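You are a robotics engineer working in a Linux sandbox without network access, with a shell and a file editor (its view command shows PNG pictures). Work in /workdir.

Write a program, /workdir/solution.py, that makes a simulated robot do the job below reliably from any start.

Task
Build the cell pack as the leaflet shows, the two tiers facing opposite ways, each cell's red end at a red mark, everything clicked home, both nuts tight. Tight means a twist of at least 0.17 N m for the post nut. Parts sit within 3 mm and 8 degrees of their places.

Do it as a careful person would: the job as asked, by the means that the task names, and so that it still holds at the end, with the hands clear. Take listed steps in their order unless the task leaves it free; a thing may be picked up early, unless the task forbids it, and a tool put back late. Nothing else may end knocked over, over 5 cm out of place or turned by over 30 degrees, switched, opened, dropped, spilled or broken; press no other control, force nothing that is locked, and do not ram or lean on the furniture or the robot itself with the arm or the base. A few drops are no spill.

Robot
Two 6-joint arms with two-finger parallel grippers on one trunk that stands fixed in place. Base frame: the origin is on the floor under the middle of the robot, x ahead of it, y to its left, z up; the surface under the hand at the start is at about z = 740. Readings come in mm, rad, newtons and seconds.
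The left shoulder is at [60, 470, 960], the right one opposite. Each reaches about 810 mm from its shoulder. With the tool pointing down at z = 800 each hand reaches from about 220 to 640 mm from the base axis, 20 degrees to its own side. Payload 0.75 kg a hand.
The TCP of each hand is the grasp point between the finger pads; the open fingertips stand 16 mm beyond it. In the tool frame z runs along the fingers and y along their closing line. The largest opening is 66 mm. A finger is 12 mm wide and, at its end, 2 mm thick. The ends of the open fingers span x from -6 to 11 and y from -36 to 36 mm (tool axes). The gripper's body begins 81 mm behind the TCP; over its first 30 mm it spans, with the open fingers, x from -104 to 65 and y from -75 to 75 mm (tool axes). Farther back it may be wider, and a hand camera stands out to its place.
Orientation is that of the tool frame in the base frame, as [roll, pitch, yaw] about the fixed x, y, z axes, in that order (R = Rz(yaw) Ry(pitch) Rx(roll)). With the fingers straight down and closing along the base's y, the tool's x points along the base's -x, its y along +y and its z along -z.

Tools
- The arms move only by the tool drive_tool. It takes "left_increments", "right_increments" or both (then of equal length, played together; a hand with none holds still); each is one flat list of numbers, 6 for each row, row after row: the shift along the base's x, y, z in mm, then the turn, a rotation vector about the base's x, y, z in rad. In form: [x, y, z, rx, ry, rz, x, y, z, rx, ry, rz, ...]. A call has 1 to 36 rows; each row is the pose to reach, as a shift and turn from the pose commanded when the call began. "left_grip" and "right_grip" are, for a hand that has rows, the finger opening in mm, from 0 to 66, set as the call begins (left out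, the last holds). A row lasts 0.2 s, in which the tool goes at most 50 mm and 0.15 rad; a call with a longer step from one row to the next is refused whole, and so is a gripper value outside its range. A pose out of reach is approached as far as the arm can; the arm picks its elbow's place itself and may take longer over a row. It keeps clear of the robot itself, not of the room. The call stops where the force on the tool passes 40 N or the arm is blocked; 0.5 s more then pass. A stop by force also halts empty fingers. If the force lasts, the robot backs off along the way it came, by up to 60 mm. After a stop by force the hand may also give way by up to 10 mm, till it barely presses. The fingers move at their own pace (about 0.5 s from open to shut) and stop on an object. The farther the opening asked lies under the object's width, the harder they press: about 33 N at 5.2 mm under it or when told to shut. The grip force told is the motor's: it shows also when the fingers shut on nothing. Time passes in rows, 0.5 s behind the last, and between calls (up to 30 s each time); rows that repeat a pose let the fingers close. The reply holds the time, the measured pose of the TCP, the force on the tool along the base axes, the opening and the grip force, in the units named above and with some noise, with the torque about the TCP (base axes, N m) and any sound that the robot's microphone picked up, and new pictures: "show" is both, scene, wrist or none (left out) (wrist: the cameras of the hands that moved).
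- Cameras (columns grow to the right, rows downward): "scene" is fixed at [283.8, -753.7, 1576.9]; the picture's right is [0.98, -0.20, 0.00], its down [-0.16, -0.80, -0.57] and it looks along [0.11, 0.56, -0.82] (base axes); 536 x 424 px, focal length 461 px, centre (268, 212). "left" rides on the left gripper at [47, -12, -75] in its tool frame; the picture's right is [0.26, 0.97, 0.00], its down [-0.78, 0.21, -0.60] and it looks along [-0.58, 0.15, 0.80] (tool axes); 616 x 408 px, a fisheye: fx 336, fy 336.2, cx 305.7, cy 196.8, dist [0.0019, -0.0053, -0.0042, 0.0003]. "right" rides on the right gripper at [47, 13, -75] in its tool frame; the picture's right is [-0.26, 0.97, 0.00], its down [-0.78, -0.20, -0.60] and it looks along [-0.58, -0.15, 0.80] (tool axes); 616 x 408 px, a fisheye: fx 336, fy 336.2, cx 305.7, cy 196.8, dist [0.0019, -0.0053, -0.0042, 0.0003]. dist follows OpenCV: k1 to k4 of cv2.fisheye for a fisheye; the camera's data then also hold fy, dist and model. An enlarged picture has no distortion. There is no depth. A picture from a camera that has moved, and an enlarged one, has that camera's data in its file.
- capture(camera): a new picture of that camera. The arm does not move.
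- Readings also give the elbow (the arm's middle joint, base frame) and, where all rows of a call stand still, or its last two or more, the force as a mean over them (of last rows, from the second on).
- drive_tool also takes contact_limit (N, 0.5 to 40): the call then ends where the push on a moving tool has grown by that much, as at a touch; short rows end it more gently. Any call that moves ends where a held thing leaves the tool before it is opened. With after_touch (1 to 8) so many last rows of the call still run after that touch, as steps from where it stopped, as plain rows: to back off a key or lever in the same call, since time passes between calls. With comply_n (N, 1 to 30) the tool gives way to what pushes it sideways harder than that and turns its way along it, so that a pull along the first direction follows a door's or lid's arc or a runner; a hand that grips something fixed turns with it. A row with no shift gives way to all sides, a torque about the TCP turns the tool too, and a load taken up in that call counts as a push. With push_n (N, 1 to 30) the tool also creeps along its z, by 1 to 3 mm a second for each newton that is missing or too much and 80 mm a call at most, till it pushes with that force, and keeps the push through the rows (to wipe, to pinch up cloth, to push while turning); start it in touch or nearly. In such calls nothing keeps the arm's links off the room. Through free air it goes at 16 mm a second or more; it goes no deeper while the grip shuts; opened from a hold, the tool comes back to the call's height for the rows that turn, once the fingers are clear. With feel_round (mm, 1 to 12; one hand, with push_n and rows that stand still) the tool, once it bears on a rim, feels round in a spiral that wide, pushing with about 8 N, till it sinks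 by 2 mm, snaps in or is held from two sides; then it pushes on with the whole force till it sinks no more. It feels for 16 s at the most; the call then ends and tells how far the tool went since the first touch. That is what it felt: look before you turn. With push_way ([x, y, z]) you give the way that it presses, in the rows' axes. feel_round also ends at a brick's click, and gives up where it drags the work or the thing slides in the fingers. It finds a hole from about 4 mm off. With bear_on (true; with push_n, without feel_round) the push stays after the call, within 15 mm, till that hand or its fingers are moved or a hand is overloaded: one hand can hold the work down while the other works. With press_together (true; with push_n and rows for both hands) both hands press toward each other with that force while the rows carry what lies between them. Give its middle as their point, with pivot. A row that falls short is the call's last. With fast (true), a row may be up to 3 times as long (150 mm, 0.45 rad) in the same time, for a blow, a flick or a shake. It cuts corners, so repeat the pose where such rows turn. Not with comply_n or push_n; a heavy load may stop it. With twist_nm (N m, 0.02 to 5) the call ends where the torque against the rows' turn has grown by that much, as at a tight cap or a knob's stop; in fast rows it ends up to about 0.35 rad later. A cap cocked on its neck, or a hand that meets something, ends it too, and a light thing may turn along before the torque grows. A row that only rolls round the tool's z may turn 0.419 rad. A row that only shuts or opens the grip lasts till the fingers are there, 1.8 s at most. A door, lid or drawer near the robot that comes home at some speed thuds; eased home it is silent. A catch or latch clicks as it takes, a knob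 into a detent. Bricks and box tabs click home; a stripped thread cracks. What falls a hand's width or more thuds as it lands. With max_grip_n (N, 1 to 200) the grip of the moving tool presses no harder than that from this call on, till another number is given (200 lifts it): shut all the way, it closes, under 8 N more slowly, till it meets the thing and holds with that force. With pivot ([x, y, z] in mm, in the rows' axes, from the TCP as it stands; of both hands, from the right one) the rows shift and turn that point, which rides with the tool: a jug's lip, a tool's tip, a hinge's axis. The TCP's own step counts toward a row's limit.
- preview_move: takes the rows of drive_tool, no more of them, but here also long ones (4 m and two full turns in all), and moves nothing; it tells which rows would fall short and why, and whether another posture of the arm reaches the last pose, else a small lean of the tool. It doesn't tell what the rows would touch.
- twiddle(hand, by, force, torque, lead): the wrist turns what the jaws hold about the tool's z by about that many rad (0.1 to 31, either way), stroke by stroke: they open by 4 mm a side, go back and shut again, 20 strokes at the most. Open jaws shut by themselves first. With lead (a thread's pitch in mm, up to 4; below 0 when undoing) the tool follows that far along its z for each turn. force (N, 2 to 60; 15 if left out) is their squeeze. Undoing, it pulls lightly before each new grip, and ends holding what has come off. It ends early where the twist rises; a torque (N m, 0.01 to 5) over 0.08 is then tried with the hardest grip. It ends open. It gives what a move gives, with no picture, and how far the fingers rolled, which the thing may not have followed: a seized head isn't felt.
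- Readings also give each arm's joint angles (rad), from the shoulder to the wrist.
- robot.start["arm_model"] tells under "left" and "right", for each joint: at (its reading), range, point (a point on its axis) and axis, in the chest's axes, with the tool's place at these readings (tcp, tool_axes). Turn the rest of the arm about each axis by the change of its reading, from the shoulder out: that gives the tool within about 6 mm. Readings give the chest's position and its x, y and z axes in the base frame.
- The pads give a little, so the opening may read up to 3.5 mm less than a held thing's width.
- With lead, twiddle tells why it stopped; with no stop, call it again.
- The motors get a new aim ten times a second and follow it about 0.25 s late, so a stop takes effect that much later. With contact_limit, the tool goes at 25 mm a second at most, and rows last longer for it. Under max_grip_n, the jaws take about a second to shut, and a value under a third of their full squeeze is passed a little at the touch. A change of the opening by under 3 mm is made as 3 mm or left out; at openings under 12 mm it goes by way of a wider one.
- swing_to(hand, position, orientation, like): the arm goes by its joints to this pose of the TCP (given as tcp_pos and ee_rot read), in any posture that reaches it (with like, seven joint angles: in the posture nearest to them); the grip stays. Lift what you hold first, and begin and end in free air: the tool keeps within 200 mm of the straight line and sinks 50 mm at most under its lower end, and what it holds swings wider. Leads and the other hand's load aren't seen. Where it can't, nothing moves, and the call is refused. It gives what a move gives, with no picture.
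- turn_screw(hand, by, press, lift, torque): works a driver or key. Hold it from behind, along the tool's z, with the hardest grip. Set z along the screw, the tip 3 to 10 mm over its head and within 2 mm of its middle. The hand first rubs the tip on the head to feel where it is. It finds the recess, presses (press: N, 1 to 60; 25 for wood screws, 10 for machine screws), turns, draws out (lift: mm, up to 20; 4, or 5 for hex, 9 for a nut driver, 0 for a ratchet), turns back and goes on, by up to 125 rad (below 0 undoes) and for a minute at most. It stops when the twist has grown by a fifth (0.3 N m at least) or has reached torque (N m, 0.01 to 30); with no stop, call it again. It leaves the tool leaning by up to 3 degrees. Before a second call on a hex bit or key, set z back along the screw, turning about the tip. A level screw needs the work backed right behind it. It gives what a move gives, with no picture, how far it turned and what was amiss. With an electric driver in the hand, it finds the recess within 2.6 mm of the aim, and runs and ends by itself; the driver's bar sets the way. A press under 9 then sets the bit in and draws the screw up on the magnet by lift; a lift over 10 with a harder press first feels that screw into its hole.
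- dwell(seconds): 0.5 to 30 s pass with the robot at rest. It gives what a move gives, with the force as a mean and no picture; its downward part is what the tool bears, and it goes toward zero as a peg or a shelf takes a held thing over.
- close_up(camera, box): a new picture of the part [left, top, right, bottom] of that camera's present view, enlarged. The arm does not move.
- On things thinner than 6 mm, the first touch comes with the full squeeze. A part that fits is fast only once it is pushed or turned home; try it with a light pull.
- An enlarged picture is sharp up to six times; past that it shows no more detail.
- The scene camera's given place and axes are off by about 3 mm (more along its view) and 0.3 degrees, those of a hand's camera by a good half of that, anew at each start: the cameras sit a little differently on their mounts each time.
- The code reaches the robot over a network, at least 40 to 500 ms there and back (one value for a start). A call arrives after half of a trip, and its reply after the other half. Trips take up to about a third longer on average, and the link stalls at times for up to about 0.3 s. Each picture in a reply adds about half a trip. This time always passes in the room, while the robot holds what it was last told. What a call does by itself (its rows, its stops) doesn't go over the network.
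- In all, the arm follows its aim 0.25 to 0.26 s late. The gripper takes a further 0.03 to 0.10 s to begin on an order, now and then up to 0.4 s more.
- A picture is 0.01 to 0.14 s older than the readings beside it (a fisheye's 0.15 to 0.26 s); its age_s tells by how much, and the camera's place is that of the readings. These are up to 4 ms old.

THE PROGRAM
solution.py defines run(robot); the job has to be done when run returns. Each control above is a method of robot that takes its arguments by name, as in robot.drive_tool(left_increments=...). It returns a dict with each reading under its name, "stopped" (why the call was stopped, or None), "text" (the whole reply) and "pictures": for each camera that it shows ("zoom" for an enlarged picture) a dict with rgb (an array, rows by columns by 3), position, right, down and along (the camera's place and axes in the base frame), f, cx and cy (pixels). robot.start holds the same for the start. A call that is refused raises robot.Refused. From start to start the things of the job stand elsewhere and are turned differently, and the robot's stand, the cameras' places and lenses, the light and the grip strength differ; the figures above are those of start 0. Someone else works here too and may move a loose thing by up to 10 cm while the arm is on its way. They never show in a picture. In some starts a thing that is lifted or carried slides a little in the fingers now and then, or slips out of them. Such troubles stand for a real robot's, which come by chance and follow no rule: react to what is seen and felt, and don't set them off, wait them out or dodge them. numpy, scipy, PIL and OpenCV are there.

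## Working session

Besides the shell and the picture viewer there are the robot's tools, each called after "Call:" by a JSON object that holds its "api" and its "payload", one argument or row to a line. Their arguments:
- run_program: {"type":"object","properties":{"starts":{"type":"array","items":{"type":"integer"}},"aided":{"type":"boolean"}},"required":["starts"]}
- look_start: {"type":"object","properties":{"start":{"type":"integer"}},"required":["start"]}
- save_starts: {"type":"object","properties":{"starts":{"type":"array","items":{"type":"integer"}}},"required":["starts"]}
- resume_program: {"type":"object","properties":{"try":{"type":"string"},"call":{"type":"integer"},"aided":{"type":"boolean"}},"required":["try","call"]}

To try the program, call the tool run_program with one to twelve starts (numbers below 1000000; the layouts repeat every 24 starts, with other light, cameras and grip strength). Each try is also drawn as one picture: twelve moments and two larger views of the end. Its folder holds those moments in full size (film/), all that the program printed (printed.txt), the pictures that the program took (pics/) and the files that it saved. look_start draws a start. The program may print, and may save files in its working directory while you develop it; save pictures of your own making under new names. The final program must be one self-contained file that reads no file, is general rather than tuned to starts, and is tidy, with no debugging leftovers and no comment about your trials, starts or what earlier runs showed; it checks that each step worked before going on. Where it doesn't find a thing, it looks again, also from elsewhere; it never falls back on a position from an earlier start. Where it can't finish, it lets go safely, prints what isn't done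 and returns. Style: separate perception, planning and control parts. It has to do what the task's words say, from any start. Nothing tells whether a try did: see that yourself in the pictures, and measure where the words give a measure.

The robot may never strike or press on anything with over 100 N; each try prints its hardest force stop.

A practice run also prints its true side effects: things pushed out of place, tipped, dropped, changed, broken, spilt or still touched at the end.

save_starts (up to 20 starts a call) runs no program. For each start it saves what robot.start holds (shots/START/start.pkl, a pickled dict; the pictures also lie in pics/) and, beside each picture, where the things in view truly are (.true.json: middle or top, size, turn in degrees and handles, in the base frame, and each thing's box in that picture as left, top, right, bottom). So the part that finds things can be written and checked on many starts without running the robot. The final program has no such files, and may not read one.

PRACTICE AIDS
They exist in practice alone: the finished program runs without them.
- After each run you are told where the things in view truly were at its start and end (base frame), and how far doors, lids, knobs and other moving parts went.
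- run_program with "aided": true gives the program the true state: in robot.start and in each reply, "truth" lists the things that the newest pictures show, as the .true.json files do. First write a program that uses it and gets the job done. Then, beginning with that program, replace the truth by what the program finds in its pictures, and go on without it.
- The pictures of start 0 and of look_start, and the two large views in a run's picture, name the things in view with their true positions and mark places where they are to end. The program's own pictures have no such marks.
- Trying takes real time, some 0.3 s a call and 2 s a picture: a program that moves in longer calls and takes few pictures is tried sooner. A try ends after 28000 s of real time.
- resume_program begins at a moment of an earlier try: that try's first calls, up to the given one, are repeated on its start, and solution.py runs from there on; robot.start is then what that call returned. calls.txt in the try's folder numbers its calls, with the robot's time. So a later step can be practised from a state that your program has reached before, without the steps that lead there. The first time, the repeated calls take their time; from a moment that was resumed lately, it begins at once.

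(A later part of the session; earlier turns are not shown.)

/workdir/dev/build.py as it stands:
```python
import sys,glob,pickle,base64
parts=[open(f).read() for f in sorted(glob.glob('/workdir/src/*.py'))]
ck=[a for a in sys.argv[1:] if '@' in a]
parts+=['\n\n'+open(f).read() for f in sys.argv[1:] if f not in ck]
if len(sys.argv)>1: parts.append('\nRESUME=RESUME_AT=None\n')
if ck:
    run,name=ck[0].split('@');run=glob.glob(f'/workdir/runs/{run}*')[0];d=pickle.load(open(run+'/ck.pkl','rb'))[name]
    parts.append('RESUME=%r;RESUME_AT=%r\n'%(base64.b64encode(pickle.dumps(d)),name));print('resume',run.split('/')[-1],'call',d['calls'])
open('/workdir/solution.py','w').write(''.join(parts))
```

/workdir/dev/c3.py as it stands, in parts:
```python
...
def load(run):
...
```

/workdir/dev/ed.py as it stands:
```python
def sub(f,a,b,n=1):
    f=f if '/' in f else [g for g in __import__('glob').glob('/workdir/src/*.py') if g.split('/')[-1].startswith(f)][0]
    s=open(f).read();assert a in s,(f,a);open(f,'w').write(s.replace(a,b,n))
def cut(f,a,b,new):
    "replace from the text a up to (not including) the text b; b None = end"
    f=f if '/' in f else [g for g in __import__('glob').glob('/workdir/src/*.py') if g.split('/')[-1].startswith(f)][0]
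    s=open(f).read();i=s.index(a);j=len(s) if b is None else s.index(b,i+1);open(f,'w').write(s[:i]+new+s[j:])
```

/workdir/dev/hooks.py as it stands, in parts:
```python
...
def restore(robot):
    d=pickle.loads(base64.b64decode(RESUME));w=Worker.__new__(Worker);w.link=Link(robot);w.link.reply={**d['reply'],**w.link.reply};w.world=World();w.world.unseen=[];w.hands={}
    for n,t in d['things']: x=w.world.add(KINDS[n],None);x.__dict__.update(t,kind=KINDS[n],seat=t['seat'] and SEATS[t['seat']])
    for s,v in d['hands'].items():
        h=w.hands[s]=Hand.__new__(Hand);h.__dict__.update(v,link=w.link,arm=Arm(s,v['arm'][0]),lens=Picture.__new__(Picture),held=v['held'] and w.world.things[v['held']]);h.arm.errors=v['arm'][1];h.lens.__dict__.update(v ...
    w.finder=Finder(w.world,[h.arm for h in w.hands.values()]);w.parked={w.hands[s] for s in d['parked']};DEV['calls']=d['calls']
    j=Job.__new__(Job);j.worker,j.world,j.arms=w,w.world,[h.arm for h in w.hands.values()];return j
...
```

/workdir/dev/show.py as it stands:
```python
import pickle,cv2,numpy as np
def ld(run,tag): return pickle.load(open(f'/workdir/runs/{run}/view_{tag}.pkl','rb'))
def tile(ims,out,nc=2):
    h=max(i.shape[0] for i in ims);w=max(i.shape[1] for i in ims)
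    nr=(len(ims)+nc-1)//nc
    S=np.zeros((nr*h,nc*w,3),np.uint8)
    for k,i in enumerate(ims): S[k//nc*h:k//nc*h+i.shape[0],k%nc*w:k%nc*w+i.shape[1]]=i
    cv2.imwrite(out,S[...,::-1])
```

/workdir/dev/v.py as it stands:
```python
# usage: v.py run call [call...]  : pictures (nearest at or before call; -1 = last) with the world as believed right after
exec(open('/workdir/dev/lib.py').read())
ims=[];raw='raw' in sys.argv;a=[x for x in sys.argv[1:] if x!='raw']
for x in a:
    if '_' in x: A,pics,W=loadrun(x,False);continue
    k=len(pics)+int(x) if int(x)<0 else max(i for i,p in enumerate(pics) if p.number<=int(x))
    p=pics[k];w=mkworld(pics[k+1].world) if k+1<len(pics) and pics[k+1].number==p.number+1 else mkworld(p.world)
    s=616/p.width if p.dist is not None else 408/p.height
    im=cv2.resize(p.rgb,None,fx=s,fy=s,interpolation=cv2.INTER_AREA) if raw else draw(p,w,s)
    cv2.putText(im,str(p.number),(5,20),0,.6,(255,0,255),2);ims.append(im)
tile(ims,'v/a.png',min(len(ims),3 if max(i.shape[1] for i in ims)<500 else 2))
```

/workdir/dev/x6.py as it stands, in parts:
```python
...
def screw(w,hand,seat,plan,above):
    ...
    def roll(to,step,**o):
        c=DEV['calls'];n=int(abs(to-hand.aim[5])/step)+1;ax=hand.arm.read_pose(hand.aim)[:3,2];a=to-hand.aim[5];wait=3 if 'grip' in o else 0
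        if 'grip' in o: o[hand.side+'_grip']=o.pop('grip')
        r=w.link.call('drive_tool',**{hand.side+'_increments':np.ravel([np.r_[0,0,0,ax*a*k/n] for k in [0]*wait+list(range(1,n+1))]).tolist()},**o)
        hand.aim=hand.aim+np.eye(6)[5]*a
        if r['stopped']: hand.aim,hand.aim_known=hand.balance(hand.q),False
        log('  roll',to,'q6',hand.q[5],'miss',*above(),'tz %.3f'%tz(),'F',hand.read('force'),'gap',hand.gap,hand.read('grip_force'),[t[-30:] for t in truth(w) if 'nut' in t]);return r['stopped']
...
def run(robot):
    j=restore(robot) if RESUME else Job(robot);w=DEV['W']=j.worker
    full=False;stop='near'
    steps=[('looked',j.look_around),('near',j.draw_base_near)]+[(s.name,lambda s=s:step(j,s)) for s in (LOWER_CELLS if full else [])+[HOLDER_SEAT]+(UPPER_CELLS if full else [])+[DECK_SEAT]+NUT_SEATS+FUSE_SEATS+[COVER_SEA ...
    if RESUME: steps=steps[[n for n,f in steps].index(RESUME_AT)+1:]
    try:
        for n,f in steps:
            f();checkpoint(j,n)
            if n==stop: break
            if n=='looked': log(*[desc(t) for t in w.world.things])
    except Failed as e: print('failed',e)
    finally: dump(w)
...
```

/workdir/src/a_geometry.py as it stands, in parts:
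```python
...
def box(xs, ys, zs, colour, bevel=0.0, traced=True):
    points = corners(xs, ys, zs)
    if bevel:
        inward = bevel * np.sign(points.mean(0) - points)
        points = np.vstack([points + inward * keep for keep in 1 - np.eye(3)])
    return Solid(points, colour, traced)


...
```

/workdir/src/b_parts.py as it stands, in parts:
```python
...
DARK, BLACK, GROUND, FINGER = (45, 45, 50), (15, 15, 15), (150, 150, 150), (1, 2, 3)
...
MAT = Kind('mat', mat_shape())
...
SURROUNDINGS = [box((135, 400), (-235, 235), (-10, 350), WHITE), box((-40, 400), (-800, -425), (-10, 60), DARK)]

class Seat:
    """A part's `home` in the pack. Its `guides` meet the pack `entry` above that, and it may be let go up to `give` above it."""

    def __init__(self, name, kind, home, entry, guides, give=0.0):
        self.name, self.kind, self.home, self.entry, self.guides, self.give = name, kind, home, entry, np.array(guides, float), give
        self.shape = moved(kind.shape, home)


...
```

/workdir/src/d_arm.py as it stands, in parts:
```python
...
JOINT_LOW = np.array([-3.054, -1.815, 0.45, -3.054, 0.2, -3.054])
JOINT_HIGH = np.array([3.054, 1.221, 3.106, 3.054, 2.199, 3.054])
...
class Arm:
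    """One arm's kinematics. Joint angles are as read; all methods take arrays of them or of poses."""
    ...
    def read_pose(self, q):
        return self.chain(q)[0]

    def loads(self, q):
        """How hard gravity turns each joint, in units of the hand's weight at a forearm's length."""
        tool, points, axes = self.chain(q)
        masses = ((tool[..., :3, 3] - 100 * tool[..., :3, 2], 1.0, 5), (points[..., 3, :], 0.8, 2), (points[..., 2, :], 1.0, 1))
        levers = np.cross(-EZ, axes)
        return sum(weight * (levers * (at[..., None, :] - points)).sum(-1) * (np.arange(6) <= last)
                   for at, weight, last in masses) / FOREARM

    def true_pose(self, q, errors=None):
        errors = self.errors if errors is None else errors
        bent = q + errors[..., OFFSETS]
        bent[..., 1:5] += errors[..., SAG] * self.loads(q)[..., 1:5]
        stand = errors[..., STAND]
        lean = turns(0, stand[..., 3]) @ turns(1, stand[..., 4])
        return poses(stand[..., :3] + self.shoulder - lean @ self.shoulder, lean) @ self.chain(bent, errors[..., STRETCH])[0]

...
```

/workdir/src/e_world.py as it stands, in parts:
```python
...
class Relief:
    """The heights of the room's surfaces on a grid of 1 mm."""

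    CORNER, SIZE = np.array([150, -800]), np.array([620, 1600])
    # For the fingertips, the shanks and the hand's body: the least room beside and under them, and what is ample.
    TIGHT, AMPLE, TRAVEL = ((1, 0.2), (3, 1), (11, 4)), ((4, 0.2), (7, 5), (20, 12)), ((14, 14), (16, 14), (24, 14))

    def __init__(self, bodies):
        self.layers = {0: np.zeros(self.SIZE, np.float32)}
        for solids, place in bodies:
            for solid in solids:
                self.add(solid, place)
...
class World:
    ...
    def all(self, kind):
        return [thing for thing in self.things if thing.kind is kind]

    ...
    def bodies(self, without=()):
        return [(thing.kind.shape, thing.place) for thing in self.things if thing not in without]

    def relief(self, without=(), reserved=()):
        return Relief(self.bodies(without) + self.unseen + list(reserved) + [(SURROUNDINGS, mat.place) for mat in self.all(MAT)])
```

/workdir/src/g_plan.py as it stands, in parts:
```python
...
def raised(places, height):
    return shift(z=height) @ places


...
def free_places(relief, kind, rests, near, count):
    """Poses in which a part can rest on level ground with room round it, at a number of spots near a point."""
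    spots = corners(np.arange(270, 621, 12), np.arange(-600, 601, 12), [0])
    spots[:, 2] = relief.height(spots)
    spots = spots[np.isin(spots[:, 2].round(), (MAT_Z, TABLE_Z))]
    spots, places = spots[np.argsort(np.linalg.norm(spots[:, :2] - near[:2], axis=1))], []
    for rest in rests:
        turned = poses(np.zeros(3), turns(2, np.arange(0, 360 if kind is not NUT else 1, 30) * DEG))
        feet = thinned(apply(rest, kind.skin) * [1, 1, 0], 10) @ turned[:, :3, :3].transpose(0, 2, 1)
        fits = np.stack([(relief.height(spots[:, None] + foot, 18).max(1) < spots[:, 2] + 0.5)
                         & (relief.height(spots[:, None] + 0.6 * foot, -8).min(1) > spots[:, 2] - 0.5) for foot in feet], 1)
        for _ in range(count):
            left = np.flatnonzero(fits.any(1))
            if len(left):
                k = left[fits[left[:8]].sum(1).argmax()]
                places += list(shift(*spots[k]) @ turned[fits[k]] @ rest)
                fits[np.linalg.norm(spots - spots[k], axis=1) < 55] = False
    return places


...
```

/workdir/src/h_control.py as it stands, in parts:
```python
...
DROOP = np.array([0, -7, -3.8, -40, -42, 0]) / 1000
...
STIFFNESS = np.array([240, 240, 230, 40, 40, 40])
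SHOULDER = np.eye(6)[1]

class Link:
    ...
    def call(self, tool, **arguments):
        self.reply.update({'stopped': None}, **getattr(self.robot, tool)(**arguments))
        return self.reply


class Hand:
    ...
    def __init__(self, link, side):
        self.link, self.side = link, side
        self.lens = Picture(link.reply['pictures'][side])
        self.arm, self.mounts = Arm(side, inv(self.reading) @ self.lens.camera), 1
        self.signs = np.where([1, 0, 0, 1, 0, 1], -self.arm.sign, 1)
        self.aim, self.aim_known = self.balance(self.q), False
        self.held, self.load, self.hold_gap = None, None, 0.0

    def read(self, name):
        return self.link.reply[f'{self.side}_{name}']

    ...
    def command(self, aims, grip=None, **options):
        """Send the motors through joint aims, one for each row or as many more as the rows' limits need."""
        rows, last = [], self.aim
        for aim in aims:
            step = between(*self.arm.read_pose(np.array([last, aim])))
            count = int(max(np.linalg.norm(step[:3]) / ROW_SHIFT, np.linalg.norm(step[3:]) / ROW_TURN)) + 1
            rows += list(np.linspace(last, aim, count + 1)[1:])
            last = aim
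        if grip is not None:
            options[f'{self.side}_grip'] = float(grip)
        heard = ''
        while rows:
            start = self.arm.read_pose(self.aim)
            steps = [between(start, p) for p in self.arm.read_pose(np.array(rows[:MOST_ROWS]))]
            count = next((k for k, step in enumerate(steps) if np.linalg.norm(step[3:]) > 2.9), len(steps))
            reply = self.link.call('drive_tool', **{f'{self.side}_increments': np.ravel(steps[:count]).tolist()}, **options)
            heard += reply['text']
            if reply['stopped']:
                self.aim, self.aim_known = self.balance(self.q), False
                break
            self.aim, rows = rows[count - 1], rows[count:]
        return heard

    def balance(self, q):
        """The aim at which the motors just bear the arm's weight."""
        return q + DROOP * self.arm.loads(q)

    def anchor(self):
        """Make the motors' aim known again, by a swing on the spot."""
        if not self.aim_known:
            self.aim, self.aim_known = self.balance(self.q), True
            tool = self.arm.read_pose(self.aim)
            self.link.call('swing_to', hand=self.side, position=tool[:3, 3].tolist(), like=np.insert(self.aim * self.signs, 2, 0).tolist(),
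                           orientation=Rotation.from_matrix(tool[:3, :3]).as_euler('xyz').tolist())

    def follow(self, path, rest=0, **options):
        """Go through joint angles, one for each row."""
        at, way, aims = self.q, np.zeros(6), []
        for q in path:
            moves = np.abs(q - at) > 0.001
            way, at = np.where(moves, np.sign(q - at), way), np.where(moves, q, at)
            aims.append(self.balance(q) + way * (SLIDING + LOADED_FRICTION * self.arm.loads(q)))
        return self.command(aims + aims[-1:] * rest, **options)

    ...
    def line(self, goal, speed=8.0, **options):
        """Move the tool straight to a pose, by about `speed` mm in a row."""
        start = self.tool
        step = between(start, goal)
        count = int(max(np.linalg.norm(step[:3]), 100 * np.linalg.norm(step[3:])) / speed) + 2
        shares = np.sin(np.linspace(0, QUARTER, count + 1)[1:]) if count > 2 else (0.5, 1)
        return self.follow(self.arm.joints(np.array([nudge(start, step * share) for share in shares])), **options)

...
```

```bash
cd /workdir; cat > /tmp/e.py <<'EOF'
import sys;sys.path.insert(0,'dev')
from ed import *
cut('h',"    def anchor(self)","    def follow",'''    def anchor(self):
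        """Set the motors' aim anew by a swing on the spot: a stop or a row that fell short leaves it unknown."""
        self.aim = np.clip(self.balance(self.q), AIM_LOW, JOINT_HIGH)
        tool = self.arm.read_pose(self.aim)
        self.link.call('swing_to', hand=self.side, position=tool[:3, 3].tolist(), like=np.insert(self.aim * self.signs, 2, 0).tolist(),
                       orientation=Rotation.from_matrix(tool[:3, :3]).as_euler('xyz').tolist())

''')
sub('h',"self.aim, self.aim_known = self.balance(self.q), False\n        self.held","self.aim = self.balance(self.q)\n        self.held")
sub('h',"self.aim, self.aim_known = self.balance(self.q), False","self.aim = self.balance(self.q)")
sub('h',"        for aim in aims:\n","        for aim in np.clip(aims, AIM_LOW, JOINT_HIGH):\n")
sub('h',"SHOULDER = np.eye(6)[1]","SHOULDER, ROLL = np.eye(6)[[1, 5]]\nAIM_LOW = JOINT_LOW - [0, 0, 0.04, 0, 0.1, 0]")
sub('b',"class Seat:","""# The robot's own stand, which it keeps its hands clear of.
STAND_SHAPE = [box((100, 180), (-600, 600), (700, 850), DARK), box((100, 158), (-600, 600), (700, 950), DARK)]


class Seat:""")
sub('b',"DARK)]\n\n\n# The robot's own","DARK)]\n# The robot's own")
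sub('e',"Relief(self.bodies(without) + self.unseen + list(reserved) + [(SURROUNDINGS, mat.place) for mat in self.all(MAT)])",
 "Relief(self.bodies(without) + self.unseen + list(reserved) + [(STAND_SHAPE, np.eye(4))]\n                      + [(SURROUNDINGS, mat.place) for mat in self.all(MAT)])")
sub('e',"np.array([150, -800]), np.array([620, 1600])","np.array([140, -800]), np.array([630, 1600])")
sub('g',"np.arange(270, 621, 12)","np.arange(282, 583, 12)")
sub('dev/x6.py',"hand.aim,hand.aim_known=hand.balance(hand.q),False","hand.aim=hand.balance(hand.q)")
sub('dev/x6.py',"stop='near'","stop='left nut'")
EOF
python3 /tmp/e.py; grep -n aim_known src/* dev/x6.py; python3 dev/build.py dev/hooks.py dev/x6.py 024_start9@'fuse deck'
```

```text
resume 024_start9 call 215
```

Call:
{"api": "resume_program", "payload": {
  "try": "024_start9",
  "call": 214,
  "aided": true
}}

```text
start 9: the program ran to its end; ended at 523 s after 4 calls; force stops 0; side effects: none; picture: runs/030_start9/film.png
truly, at the start (base frame, mm): pack base middle [528.0, -42.0, 782.0], turned -89.0 degrees; upper cell holder middle [526.0, 228.0, 761.0], turned 91.0 degrees; fuse deck middle [535.0, -312.0, 767.0], turned -89.0 degrees; lithium cell middle [381.0, 95.0, 759.0], turned -132.0 degrees; lithium cell middle [377.0, 169.0, 759.0], turned -89.0 degrees; lithium cell middle [262.0, 222.0, 749.0], turned 132.0 degrees; lithium cell middle [316.0, 274.0, 759.0], turned -57.0 degrees; lithium cell middle [319.0, 414.0, 749.0], turned -89.0 degrees; lithium cell middle [408.0, 303.0, 759.0], turned 91.0 degrees; lithium cell middle [384.0, -219.0, 759.0], turned 91.0 degrees; lithium cell middle [384.0, -257.0, 759.0], turned -89.0 degrees; lithium cell middle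 [385.0, -295.0, 759.0], turned -89.0 degrees; lithium cell middle [386.0, -333.0, 759.0], turned -89.0 degrees; lithium cell middle [386.0, -371.0, 759.0], turned 91.0 degrees; lithium cell middle [449.0, -440.0, 759.0], turned 162.0 degrees; post nut middle [409.0, -63.0, 758.0], turned -30.0 degrees
truly, at the end (base frame, mm): pack base middle [490.0, 5.0, 782.0], turned -89.0 degrees; upper cell holder middle [493.0, 6.0, 791.0], turned 91.0 degrees; fuse deck middle [493.0, 5.0, 812.0], turned -88.0 degrees; lithium cell middle [381.0, 95.0, 759.0], turned -132.0 degrees; lithium cell middle [377.0, 169.0, 759.0], turned -89.0 degrees; lithium cell middle [262.0, 222.0, 749.0], turned 132.0 degrees; lithium cell middle [316.0, 274.0, 759.0], turned -57.0 degrees; lithium cell middle [319.0, 414.0, 749.0], turned -89.0 degrees; lithium cell middle [408.0, 303.0, 759.0], turned 91.0 degrees; lithium cell middle [384.0, -219.0, 759.0], turned 91.0 degrees; lithium cell middle [384.0, -257.0, 759.0], turned -89.0 degrees; lithium cell middle [385.0, -295.0, 759.0], turned -89.0 degrees; lithium cell middle [386.0, -333.0, 759.0], turned -89.0 degrees; lithium cell middle [386.0, -371.0, 759.0], turned 91.0 degrees; lithium cell middle [449.0, -440.0, 759.0], turned 162.0 degrees; post nut middle [409.0, -63.0, 758.0], turned -30.0 degrees
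failed the nut does not show clearly
```

```bash
cd /workdir; cut -c1-200 runs/030*/log.txt; python3 dev/v.py 030 -2 -1
```

```text
    0 c215 approach r nut(413 -62 763 y-0 e30) cost 0.34 tilts 13 15 w 22.50 34.50 to [294.  96. 740.]
  522 c219   measure nut 0.00 0 [0. 0. 0. 0. 0. 0.]Traceback (most recent call last):
  File "/workdir/dev/v.py", line 6, in <module>
    k=len(pics)+int(x) if int(x)<0 else max(i for i,p in enumerate(pics) if p.number<=int(x))
                                                                   ^^^^
NameError: name 'pics' is not defined
```

View /workdir/v/a.png

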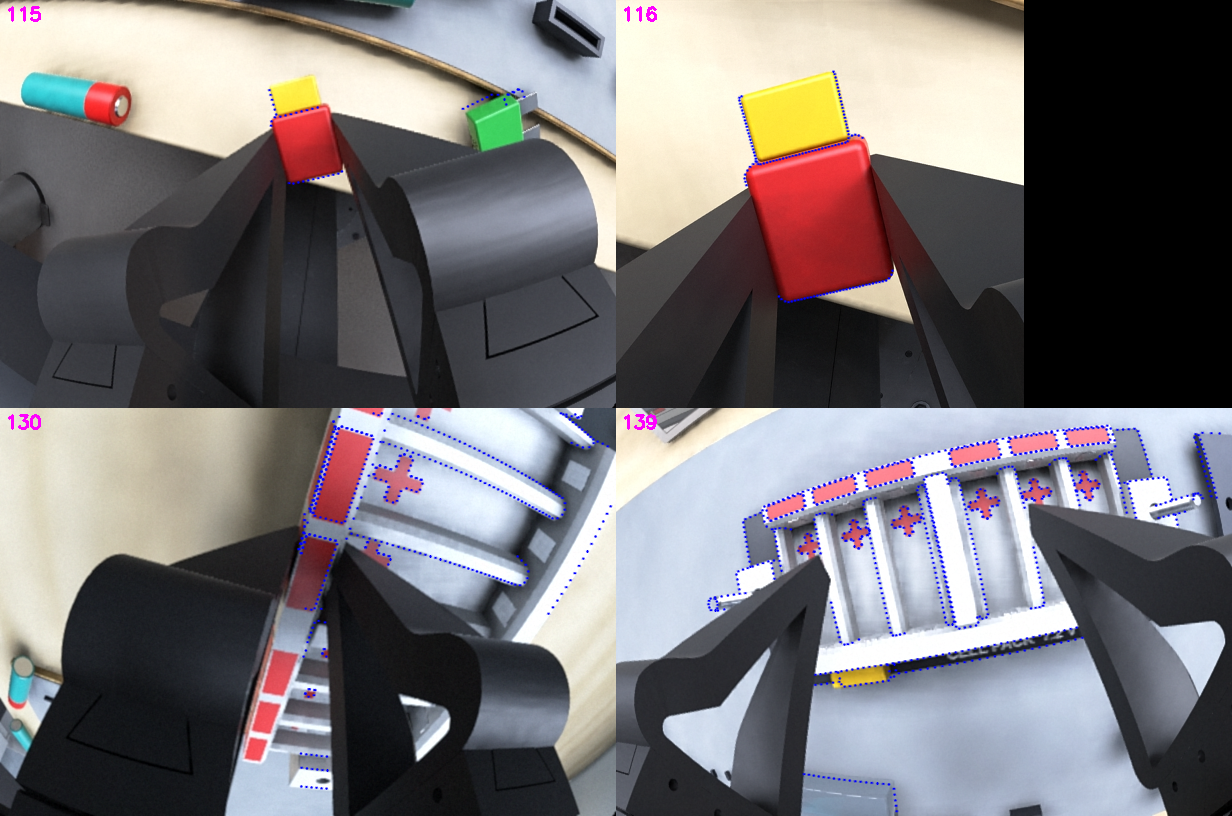

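Call:
{"api": "resume_program", "payload": {
  "try": "024_start9",
  "call": 215,
  "aided": true
}}

```text
start 9: the program ran to its end; ended at 761 s after 114 calls; force stops 0; side effects: none; picture: runs/031_start9/film.png
truly, at the start (base frame, mm): pack base middle [528.0, -42.0, 782.0], turned -89.0 degrees; upper cell holder middle [526.0, 228.0, 761.0], turned 91.0 degrees; fuse deck middle [535.0, -312.0, 767.0], turned -89.0 degrees; lithium cell middle [381.0, 95.0, 759.0], turned -132.0 degrees; lithium cell middle [377.0, 169.0, 759.0], turned -89.0 degrees; lithium cell middle [262.0, 222.0, 749.0], turned 132.0 degrees; lithium cell middle [316.0, 274.0, 759.0], turned -57.0 degrees; lithium cell middle [319.0, 414.0, 749.0], turned -89.0 degrees; lithium cell middle [408.0, 303.0, 759.0], turned 91.0 degrees; lithium cell middle [384.0, -219.0, 759.0], turned 91.0 degrees; lithium cell middle [384.0, -257.0, 759.0], turned -89.0 degrees; lithium cell middle [385.0, -295.0, 759.0], turned -89.0 degrees; lithium cell middle [386.0, -333.0, 759.0], turned -89.0 degrees; lithium cell middle [386.0, -371.0, 759.0], turned 91.0 degrees; lithium cell middle [449.0, -440.0, 759.0], turned 162.0 degrees; post nut middle [409.0, -63.0, 758.0], turned -30.0 degrees
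truly, at the end (base frame, mm): pack base middle [476.0, 18.0, 782.0], turned -81.0 degrees; upper cell holder middle [480.0, 18.0, 791.0], turned 99.0 degrees; fuse deck middle [480.0, 18.0, 812.0], turned -81.0 degrees; lithium cell middle [381.0, 95.0, 759.0], turned -132.0 degrees; lithium cell middle [377.0, 169.0, 759.0], turned -89.0 degrees; lithium cell middle [262.0, 222.0, 749.0], turned 132.0 degrees; lithium cell middle [316.0, 274.0, 759.0], turned -58.0 degrees; lithium cell middle [319.0, 414.0, 749.0], turned -89.0 degrees; lithium cell middle [408.0, 303.0, 759.0], turned 91.0 degrees; lithium cell middle [384.0, -219.0, 759.0], turned 91.0 degrees; lithium cell middle [384.0, -257.0, 759.0], turned -89.0 degrees; lithium cell middle [385.0, -295.0, 759.0], turned -89.0 degrees; lithium cell middle [386.0, -333.0, 759.0], turned -89.0 degrees; lithium cell middle [386.0, -371.0, 759.0], turned 91.0 degrees; lithium cell middle [449.0, -440.0, 759.0], turned 162.0 degrees; post nut middle [464.0, 116.0, 817.0], turned 61.0 degrees
failed the pack does not show clearly
```

```bash
cd /workdir; sed -i "s/if '_' in x: A,pics/if '_' in x or x[0]=='0': A,pics/" dev/v.py; cut -c7-200 runs/031*/log.txt | grep -v 'text\|checkp'
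```

```text
c215 approach r nut(413 -62 763 y-0 e30) cost 0.34 tilts 13 15 w 22.50 34.50 to [294.  96. 740.]
c219   measure nut 0.79 194 [ 0.22  0.06  0.23  0.36 -1.57  2.86]
c219   seen [-0.15  0.31  0.37 -0.11 -1.74  2.87] ok
c222   grasp miss [-0.5  -0.98 -0.39 -0.25 -0.03 -0.09] gap 22.90 33.80
c228   unsteady 2
c229   held 0.84 182 [ 0.03  0.06  0.87 -0.36 -0.05  0.27]
c231   sink 8.28 [ 0.    0.31 -1.78] F [-6.5, -14.4, 8.0]
c233   released nut(294 96 753 y-0 e31) in pack [-200.81   93.71   -9.79   -0.16    0.04   -1.43] gap 34.60
c235 approach l nut(294 96 753 y-0 e31) cost 0.03 tilts 0 0 w 22.50 34.50 to left nut
c241   measure nut 0.54 128 [-1.39 -0.71  1.65  0.57  1.06 -0.38]
c241   seen [-1.39 -0.71  1.65  0.57  1.06 -0.38] ok
c243   grasp miss [-1.69  0.43 -0.28  0.    0.24 -0.04] gap 21.80 32.90
c249   held 0.83 169 [-1.67 -0.24  0.95 -0.32 -1.52 -0.02]
c250   pack True [-0.68 -0.24 -0.31 -0.02  0.15 -0.1 ] [496.56   6.88 750.06]
c253   held 0.83 177 [-0.01  0.02 -0.   -0.03 -0.01 -0.05]
c255   unsteady 2
c255   pack True [ 0.18 -0.07 -0.01 -0.06  0.02 -0.03] [496.74   6.81 750.05]
c258   align 1.96 -> 0.13 in 3, above 5.9
c259   sink 10.89 [-1.64  0.22 -7.24] F [-14.6, 11.2, 1.9]
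c259   entered 1.01 6.05 entry 7.40
c260 truth ['k base [490.0, 6.0] y-89.0 t0 z[750.0, 814.0]', 'holder [492.0, 6.0] y92.0 t0 z[780.0, 803.0]', 'e deck [493.0, 7.0] y-88.0 t0 z[803.0, 822.0]', 'st nut [491.0, 105.0] y111.0 t0 z[8
c262 STOPPED drive_tool stopped in row 4 (left hand): the held thing left the tool; the commanded pose is now the measured one
c262   roll -2.80 q6 -2.70 miss 8.81 6.64 tz -0.023 F [-1.3, 1.2, -0.5] gap 0.00 25.50 ['2.0] y106.0 t0 z[813.0, 830.0]']
c263   roll 2.80 q6 2.79 miss 12.16 9.42 tz -0.024 F [-9.3, 8.2, -0.4] gap 0.00 25.10 ['2.0] y116.0 t0 z[813.0, 830.0]']
c265   roll -2.80 q6 -2.79 miss 10.13 13.71 tz 0.046 F [-7.4, 5.4, 1.0] gap 34.00 0.00 ['20.0] y28.0 t0 z[813.0, 830.0]']
c268   roll 2.80 q6 2.80 miss 13.75 9.18 tz -0.019 F [-16.2, 14.0, -0.5] gap 0.00 19.00 ['20.0] y28.0 t0 z[813.0, 830.0]']
c270   roll -2.80 q6 -2.78 miss 11.64 13.14 tz 0.023 F [-13.1, 10.8, -1.4] gap 34.00 0.00 ['0.0] y-53.0 t0 z[813.0, 830.0]']
c273   roll 2.80 q6 2.80 miss 13.94 4.01 tz 0.027 F [-4.1, 4.3, -0.1] gap 0.00 17.70 ['0.0] y-53.0 t0 z[813.0, 830.0]']
c275   roll -2.80 q6 -2.78 miss 12.01 5.19 tz -0.013 F [-11.8, 10.7, -1.9] gap 34.00 0.00 ['0.0] y136.0 t0 z[812.0, 829.0]']
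c278   roll 2.80 q6 2.80 miss 14.61 -1.02 tz -0.044 F [-6.5, 5.6, 2.3] gap 0.00 14.20 ['0.0] y136.0 t0 z[812.0, 829.0]']
c280   roll -2.80 q6 -2.78 miss 11.77 2.65 tz 0.004 F [-12.2, 11.1, 0.4] gap 34.00 0.00 ['0.0] y-89.0 t0 z[812.0, 829.0]']
c283   roll 2.80 q6 2.80 miss 15.77 -2.74 tz -0.018 F [-7.1, 7.0, 2.0] gap 0.00 14.40 ['0.0] y-89.0 t0 z[812.0, 829.0]']
c285   roll -2.80 q6 -2.79 miss 12.28 4.23 tz 0.046 F [-10.2, 9.7, 0.9] gap 34.00 0.00 ['20.0] y57.0 t0 z[811.0, 828.0]']
c288   roll 2.80 q6 2.80 miss 16.30 -2.08 tz -0.045 F [-6.3, 4.4, 1.9] gap 0.00 14.40 ['20.0] y57.0 t0 z[811.0, 828.0]']
c290   roll -2.80 q6 -2.78 miss 13.22 3.23 tz 0.000 F [-11.6, 9.6, 0.1] gap 34.00 0.00 ['.0] y-162.0 t0 z[810.0, 827.0]']
c293   roll 2.80 q6 2.80 miss 17.69 -2.43 tz -0.014 F [-15.8, 12.5, 1.7] gap 0.00 2.00 ['.0] y-162.0 t0 z[810.0, 827.0]']
c295   roll -2.80 q6 -2.78 miss 14.22 3.87 tz -0.017 F [-13.6, 12.3, 0.7] gap 34.00 0.10 ['20.0] y11.0 t0 z[810.0, 827.0]']
c298   roll 2.80 q6 2.80 miss 18.77 -2.97 tz -0.004 F [-15.9, 13.0, 2.0] gap 0.00 19.10 ['20.0] y11.0 t0 z[810.0, 827.0]']
c300   roll -2.80 q6 -2.78 miss 15.71 1.53 tz 0.016 F [-12.6, 10.6, -0.1] gap 34.00 0.00 ['.0] y-178.0 t0 z[809.0, 826.0]']
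c303   roll 2.80 q6 2.80 miss 18.13 -5.24 tz -0.023 F [-17.2, 15.4, 1.4] gap 0.00 13.80 ['.0] y-178.0 t0 z[809.0, 826.0]']
c305   roll -2.80 q6 -2.77 miss 29.64 8.32 tz 0.176 F [10.0, 13.0, 5.8] gap 31.70 0.00 ['4.0] y62.0 t13 z[815.0, 839.0]']
c308   roll -1.00 q6 -1.01 miss 32.17 8.38 tz -0.002 F [2.8, -2.4, -0.9] gap 34.00 0.00 ['16.0] y61.0 t0 z[809.0, 826.0]']
c310   roll -0.96 q6 -0.96 miss 31.36 7.88 tz 0.007 F [11.3, -9.1, 0.6] gap 0.00 26.10 ['16.0] y61.0 t0 z[809.0, 826.0]']
c311   roll -0.92 q6 -0.92 miss 31.38 7.96 tz 0.014 F [-0.5, 0.6, -1.6] gap 0.00 25.70 ['16.0] y61.0 t0 z[809.0, 826.0]']
c312   roll -0.88 q6 -0.88 miss 30.69 7.95 tz -0.033 F [11.9, -8.0, -0.7] gap 0.00 25.80 ['16.0] y61.0 t0 z[809.0, 826.0]']
c313   roll -0.84 q6 -0.85 miss 31.05 7.94 tz 0.001 F [5.9, -4.5, -1.6] gap 0.00 25.60 ['16.0] y61.0 t0 z[809.0, 826.0]']
c314   roll -0.80 q6 -0.80 miss 30.80 5.22 tz 0.025 F [15.0, -11.1, -1.3] gap 0.00 26.10 ['16.0] y61.0 t0 z[809.0, 826.0]']
c315   roll -0.76 q6 -0.76 miss 30.53 5.18 tz -0.031 F [10.6, -8.6, -0.5] gap 0.00 25.70 ['16.0] y61.0 t0 z[809.0, 826.0]']
c316   roll -0.72 q6 -0.72 miss 30.38 5.28 tz 0.020 F [6.7, -5.6, -2.7] gap 0.00 25.90 ['16.0] y61.0 t0 z[809.0, 826.0]']
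c317   roll -0.68 q6 -0.68 miss 30.29 5.48 tz -0.031 F [-5.9, 3.4, -3.6] gap 0.00 25.30 ['16.0] y61.0 t0 z[809.0, 826.0]']
c318   roll -0.64 q6 -0.64 miss 30.17 8.25 tz 0.002 F [-5.1, 3.8, -3.1] gap 0.00 25.70 ['16.0] y61.0 t0 z[809.0, 826.0]']
c319   roll -0.60 q6 -0.61 miss 30.14 9.63 tz -0.002 F [-2.1, 2.4, -3.0] gap 0.00 25.60 ['16.0] y61.0 t0 z[809.0, 826.0]']
c320   roll -0.45 q6 -0.45 miss 29.20 11.16 tz -0.003 F [-6.5, 4.7, -1.9] gap 0.00 25.20 ['16.0] y61.0 t0 z[809.0, 826.0]']
c321   roll -0.30 q6 -0.30 miss 29.68 11.29 tz -0.060 F [6.8, -4.5, 1.8] gap 0.00 26.30 ['16.0] y61.0 t0 z[809.0, 826.0]']
c322   roll -0.15 q6 -0.15 miss 28.51 9.82 tz -0.001 F [-1.9, 0.1, -1.5] gap 0.00 25.70 ['16.0] y61.0 t0 z[809.0, 826.0]']
c323   roll 0.00 q6 0.00 miss 28.07 10.52 tz -0.005 F [5.9, -5.6, 0.4] gap 0.00 26.00 ['16.0] y61.0 t0 z[809.0, 826.0]']
c324   roll 0.15 q6 0.15 miss 27.99 10.62 tz 0.006 F [0.5, -0.7, -1.7] gap 0.00 25.40 ['16.0] y61.0 t0 z[809.0, 826.0]']
c325   roll 0.30 q6 0.29 miss 28.32 10.62 tz -0.069 F [-7.2, 5.4, -2.1] gap 0.00 25.70 ['16.0] y61.0 t0 z[809.0, 826.0]']
c326   released nut(515 127 831 y-91 e31) in pack [ 20.53 118.49  68.26  -2.59  -3.71 -92.67] gap 31.90
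c329   pack False [0. 0. 0. 0. 0. 0.] [496.74   6.81 750.05]
c329   pack False [0. 0. 0. 0. 0. 0.] [496.74   6.81 750.05]
c329   pack False [0. 0. 0. 0. 0. 0.] [496.74   6.81 750.05]
```

```bash
cd /workdir; cat > dev/x9.py <<'EOF'
def run(robot):
    j=restore(robot);w=j.worker;hand=w.hands['left']
    def show(n): print(n,hand.q*1000,'lead',(hand.aim-hand.balance(hand.q))*1000,hand.tool[:3,3],hand.link.reply['stopped'],hand.gap)
    def roll(to,step,**o):
        n=int(abs(to-hand.aim[5])/step)+1;ax=hand.arm.read_pose(hand.aim)[:3,2];a=to-hand.aim[5]
        r=w.link.call('drive_tool',**{hand.side+'_increments':np.ravel([np.r_[0,0,0,ax*a*k/n] for k in list(range(1,n+1))]).tolist()},**o)
        hand.aim=hand.aim+np.eye(6)[5]*a;show('roll %.1f %.2f'%(to,step))
    np.set_printoptions(precision=1)
    show('start');hand.line(raised(hand.tool,15));show('up');hand.anchor();show('anchor')
    roll(-2.8,0.4);roll(2.8,0.4);roll(-2.8,0.4);roll(2.8,0.3,twist_nm=0.09);roll(-2.8,0.2);roll(0,0.1);hand.anchor();show('anchor');roll(2.8,0.4);roll(-2.8,0.4)
EOF
python3 dev/build.py dev/hooks.py dev/x9.py 031@'on post'
```

```text
resume 031_start9 call 260
```

Call:
{"api": "resume_program", "payload": {
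  "try": "031_start9",
  "call": 260
}}

```text
start 9: the program ran to its end; ended at 633 s after 11 calls; force stops 0; side effects: pack nut0 is still touched; picture: runs/032_start9/film.png
truly, at the start (base frame, mm): pack base middle [528.0, -42.0, 782.0], turned -89.0 degrees; upper cell holder middle [526.0, 228.0, 761.0], turned 91.0 degrees; fuse deck middle [535.0, -312.0, 767.0], turned -89.0 degrees; lithium cell middle [381.0, 95.0, 759.0], turned -132.0 degrees; lithium cell middle [377.0, 169.0, 759.0], turned -89.0 degrees; lithium cell middle [262.0, 222.0, 749.0], turned 132.0 degrees; lithium cell middle [316.0, 274.0, 759.0], turned -57.0 degrees; lithium cell middle [319.0, 414.0, 749.0], turned -89.0 degrees; lithium cell middle [408.0, 303.0, 759.0], turned 91.0 degrees; lithium cell middle [384.0, -219.0, 759.0], turned 91.0 degrees; lithium cell middle [384.0, -257.0, 759.0], turned -89.0 degrees; lithium cell middle [385.0, -295.0, 759.0], turned -89.0 degrees; lithium cell middle [386.0, -333.0, 759.0], turned -89.0 degrees; lithium cell middle [386.0, -371.0, 759.0], turned 91.0 degrees; lithium cell middle [449.0, -440.0, 759.0], turned 162.0 degrees; post nut middle [409.0, -63.0, 758.0], turned -30.0 degrees
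truly, at the end (base frame, mm): pack base middle [490.0, 6.0, 782.0], turned -88.0 degrees; upper cell holder middle [492.0, 6.0, 791.0], turned 92.0 degrees; fuse deck middle [492.0, 6.0, 812.0], turned -88.0 degrees; lithium cell middle [381.0, 95.0, 759.0], turned -132.0 degrees; lithium cell middle [377.0, 169.0, 759.0], turned -89.0 degrees; lithium cell middle [262.0, 222.0, 749.0], turned 132.0 degrees; lithium cell middle [316.0, 274.0, 759.0], turned -57.0 degrees; lithium cell middle [319.0, 414.0, 749.0], turned -89.0 degrees; lithium cell middle [408.0, 303.0, 759.0], turned 91.0 degrees; lithium cell middle [384.0, -219.0, 759.0], turned 91.0 degrees; lithium cell middle [384.0, -257.0, 759.0], turned -89.0 degrees; lithium cell middle [385.0, -295.0, 759.0], turned -89.0 degrees; lithium cell middle [386.0, -333.0, 759.0], turned -89.0 degrees; lithium cell middle [386.0, -371.0, 759.0], turned 91.0 degrees; lithium cell middle [449.0, -440.0, 759.0], turned 162.0 degrees; post nut middle [488.0, 103.0, 838.0], turned -169.0 degrees
start [ -699.3   909.6   865.9   -18.7  1376.4 -1398.3] lead [ 1.6 29.6  3.2 -0.2 -1.8  0.4] [492.3 103.8 836.6] None 21.8
up [ -701.5   902.5   825.9   -18.5  1425.7 -1401.3] lead [  2.2 -31.6  11.2   0.1  -8.6  -1.3] [492.3 102.1 852.5] None 21.8
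anchor [ -701.5   901.9   826.7   -18.7  1423.6 -1401.3] lead [ 0.1  0.6 -0.9  0.2  2.2  0. ] [492.5 101.9 852.6] None 21.8
roll -2.8 0.40 [ -701.7   900.9   825.6   -16.8  1425.7 -2800.2] lead [ 0.2  1.6  0.3 -1.8  0.1  0.2] [492.6 102.1 853.5] None 21.8
roll 2.8 0.40 [-701.9  900.7  825.3  -17.  1425.6 2788.8] lead [ 0.4  1.8  0.5 -1.6  0.2 11.2] [492.6 101.9 853.6] None 21.8
roll -2.8 0.40 [ -701.9   901.1   817.1   -19.   1431.3 -2789.2] lead [  0.4   1.4   8.7   0.5  -5.5 -10.8] [493.  101.1 855.9] None 21.8
roll 2.8 0.30 [-701.8  900.3  824.8  -19.6 1427.3 2797.6] lead [ 0.4  2.2  1.1  1.1 -1.5  2.4] [492.2 101.7 854. ] None 21.8
roll -2.8 0.20 [ -702.1   898.5   825.6   -17.4  1424.2 -2789.3] lead [  0.6   4.    0.2  -1.2   1.6 -10.7] [492.8 101.5 854.8] None 21.8
roll 0.0 0.10 [-701.8  899.   829.2  -17.4 1422.1   -7.4] lead [ 0.4  3.5 -3.4 -1.2  3.7  7.4] [492.5 101.9 853.5] None 21.8
anchor [-701.8  898.5  830.6  -17.3 1421.7   -5.4] lead [-0.   0.5 -1.3 -0.   0.3 -2. ] [492.4 102.1 853.3] None 21.8
roll 2.8 0.40 [-701.8  898.6  829.4  -17.6 1419.7 2797.6] lead [-0.   0.4 -0.2  0.3  2.4  2.4] [492.9 101.6 853.6] None 21.8
roll -2.8 0.40 [ -701.5   897.4   833.8   -18.8  1415.9 -2789. ] lead [ -0.4   1.6  -4.6   1.4   6.2 -11. ] [492.7 101.7 853. ] None 21.8
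```

```bash
cd /workdir; cat > /tmp/a.py <<'EOF'
exec(open('/workdir/dev/lib.py').read())
D=pickle.load(open('runs/031_start9/dev.pkl','rb'));C=pickle.load(open('runs/031_start9/ck.pkl','rb'))['on post']
print(C['hands']['left']['load']);a=Arm('left',D['arms']['left'][1]);a.errors=D['arms']['left'][0]
for c,s,aim,q,w,held,aims in D['trace']:
    if 259<=c<=280: print(c,q*1000,(aim-q-DROOP*a.loads(q))*1000,a.true_pose(q)[:3,3])
import os;print(sorted(os.listdir('runs/031_start9/pics'))[:30])
EOF
python3 /tmp/a.py; python3 dev/v.py 031 241 249 253 260
```

```text
[[-1.    0.    0.03 -2.88]
 [ 0.    1.   -0.01 -0.22]
 [-0.03 -0.01 -1.   22.54]
 [ 0.    0.    0.    1.  ]]
259 [ -699.29   909.85   866.57   -18.67  1375.09 -1398.29] [ 1.64 29.39  2.51 -0.22 -0.4   0.39] [492.37 103.71 836.28]
260 [ -699.29   910.1    865.95   -18.67  1376.19 -1398.29] [ 1.64 29.15  3.14 -0.22 -1.52  0.39] [492.3  103.77 836.33]
261 [ -699.26   915.32   856.4    -18.4   1385.26 -1398.32] [-0.03 19.07  9.55 -0.27 -9.13  0.03] [492.35 103.8  836.17]
264 [-707.25  907.81  859.8   -37.32 1360.9  2802.44] [ 0.42 -0.32  0.64  4.18  0.8  -8.32] [490.82  94.39 839.6 ]
266 [ -708.09   897.45   860.73   -32.62  1361.71 -2791.25] [ 1.26  9.99 -0.26 -0.58  0.1  -8.75] [491.69  94.21 845.19]
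267 [ -708.51   897.42   865.68   -31.05  1359.52 -2789.15] [ 0.42 24.26 -4.96 -1.59  2.15 -2.1 ] [491.11  94.8  843.72]
269 [-707.39  907.98  860.2   -38.66 1361.31 2807.72] [-0.47 -3.53  7.19  0.51 -4.85 -8.38] [490.44  94.26 839.39]
271 [ -707.54   895.3    867.3    -39.98  1360.09 -2793.18] [-0.32  9.07  0.1   1.84 -3.54 -6.82] [490.14  94.05 844.53]
272 [ -707.55   905.55   865.92   -38.24  1363.18 -2789.29] [ 0.   14.01  1.36 -1.76 -3.26 -3.89] [489.24  95.25 839.07]
274 [-705.17  907.56  879.25  -46.82 1350.64 2806.07] [-0.34 -0.07  0.1   1.46  0.08 -4.91] [488.17  95.77 834.1 ]
276 [ -705.17   901.98   885.27   -47.01  1347.41 -2793.29] [-0.35  5.47 -5.92  1.66  3.35 -6.71] [487.97  95.91 835.51]
277 [ -705.27   911.36   885.11   -45.2   1347.13 -2791.15] [ 0.1  14.87  0.14 -1.83  0.16 -2.14] [487.33  96.84 830.21]
279 [-703.65  908.13  902.55  -51.32 1335.44 2802.88] [ 0.01  0.14 -7.25  0.09  6.69 -6.83] [485.76  97.85 827.01]
['262_right.json', '262_right.png', '263_zoom.json', '263_zoom.png', '271_right.json', '271_right.png', '272_right.json', '272_right.png', '274_zoom.json', '274_zoom.png', '285_left.json', '285_left.png', '286_zoom.json', '286_zoom.png', '294_left.json', '294_left.png', '295_zoom.json', '295_zoom.png', '296_left.json', '296_left.png', '298_left.json', '298_left.png', '299_zoom.json', '299_zoom.png', '300_left.json', '300_left.png', '301_left.json', '301_left.png', '306_left.json', '306_left.png']
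```

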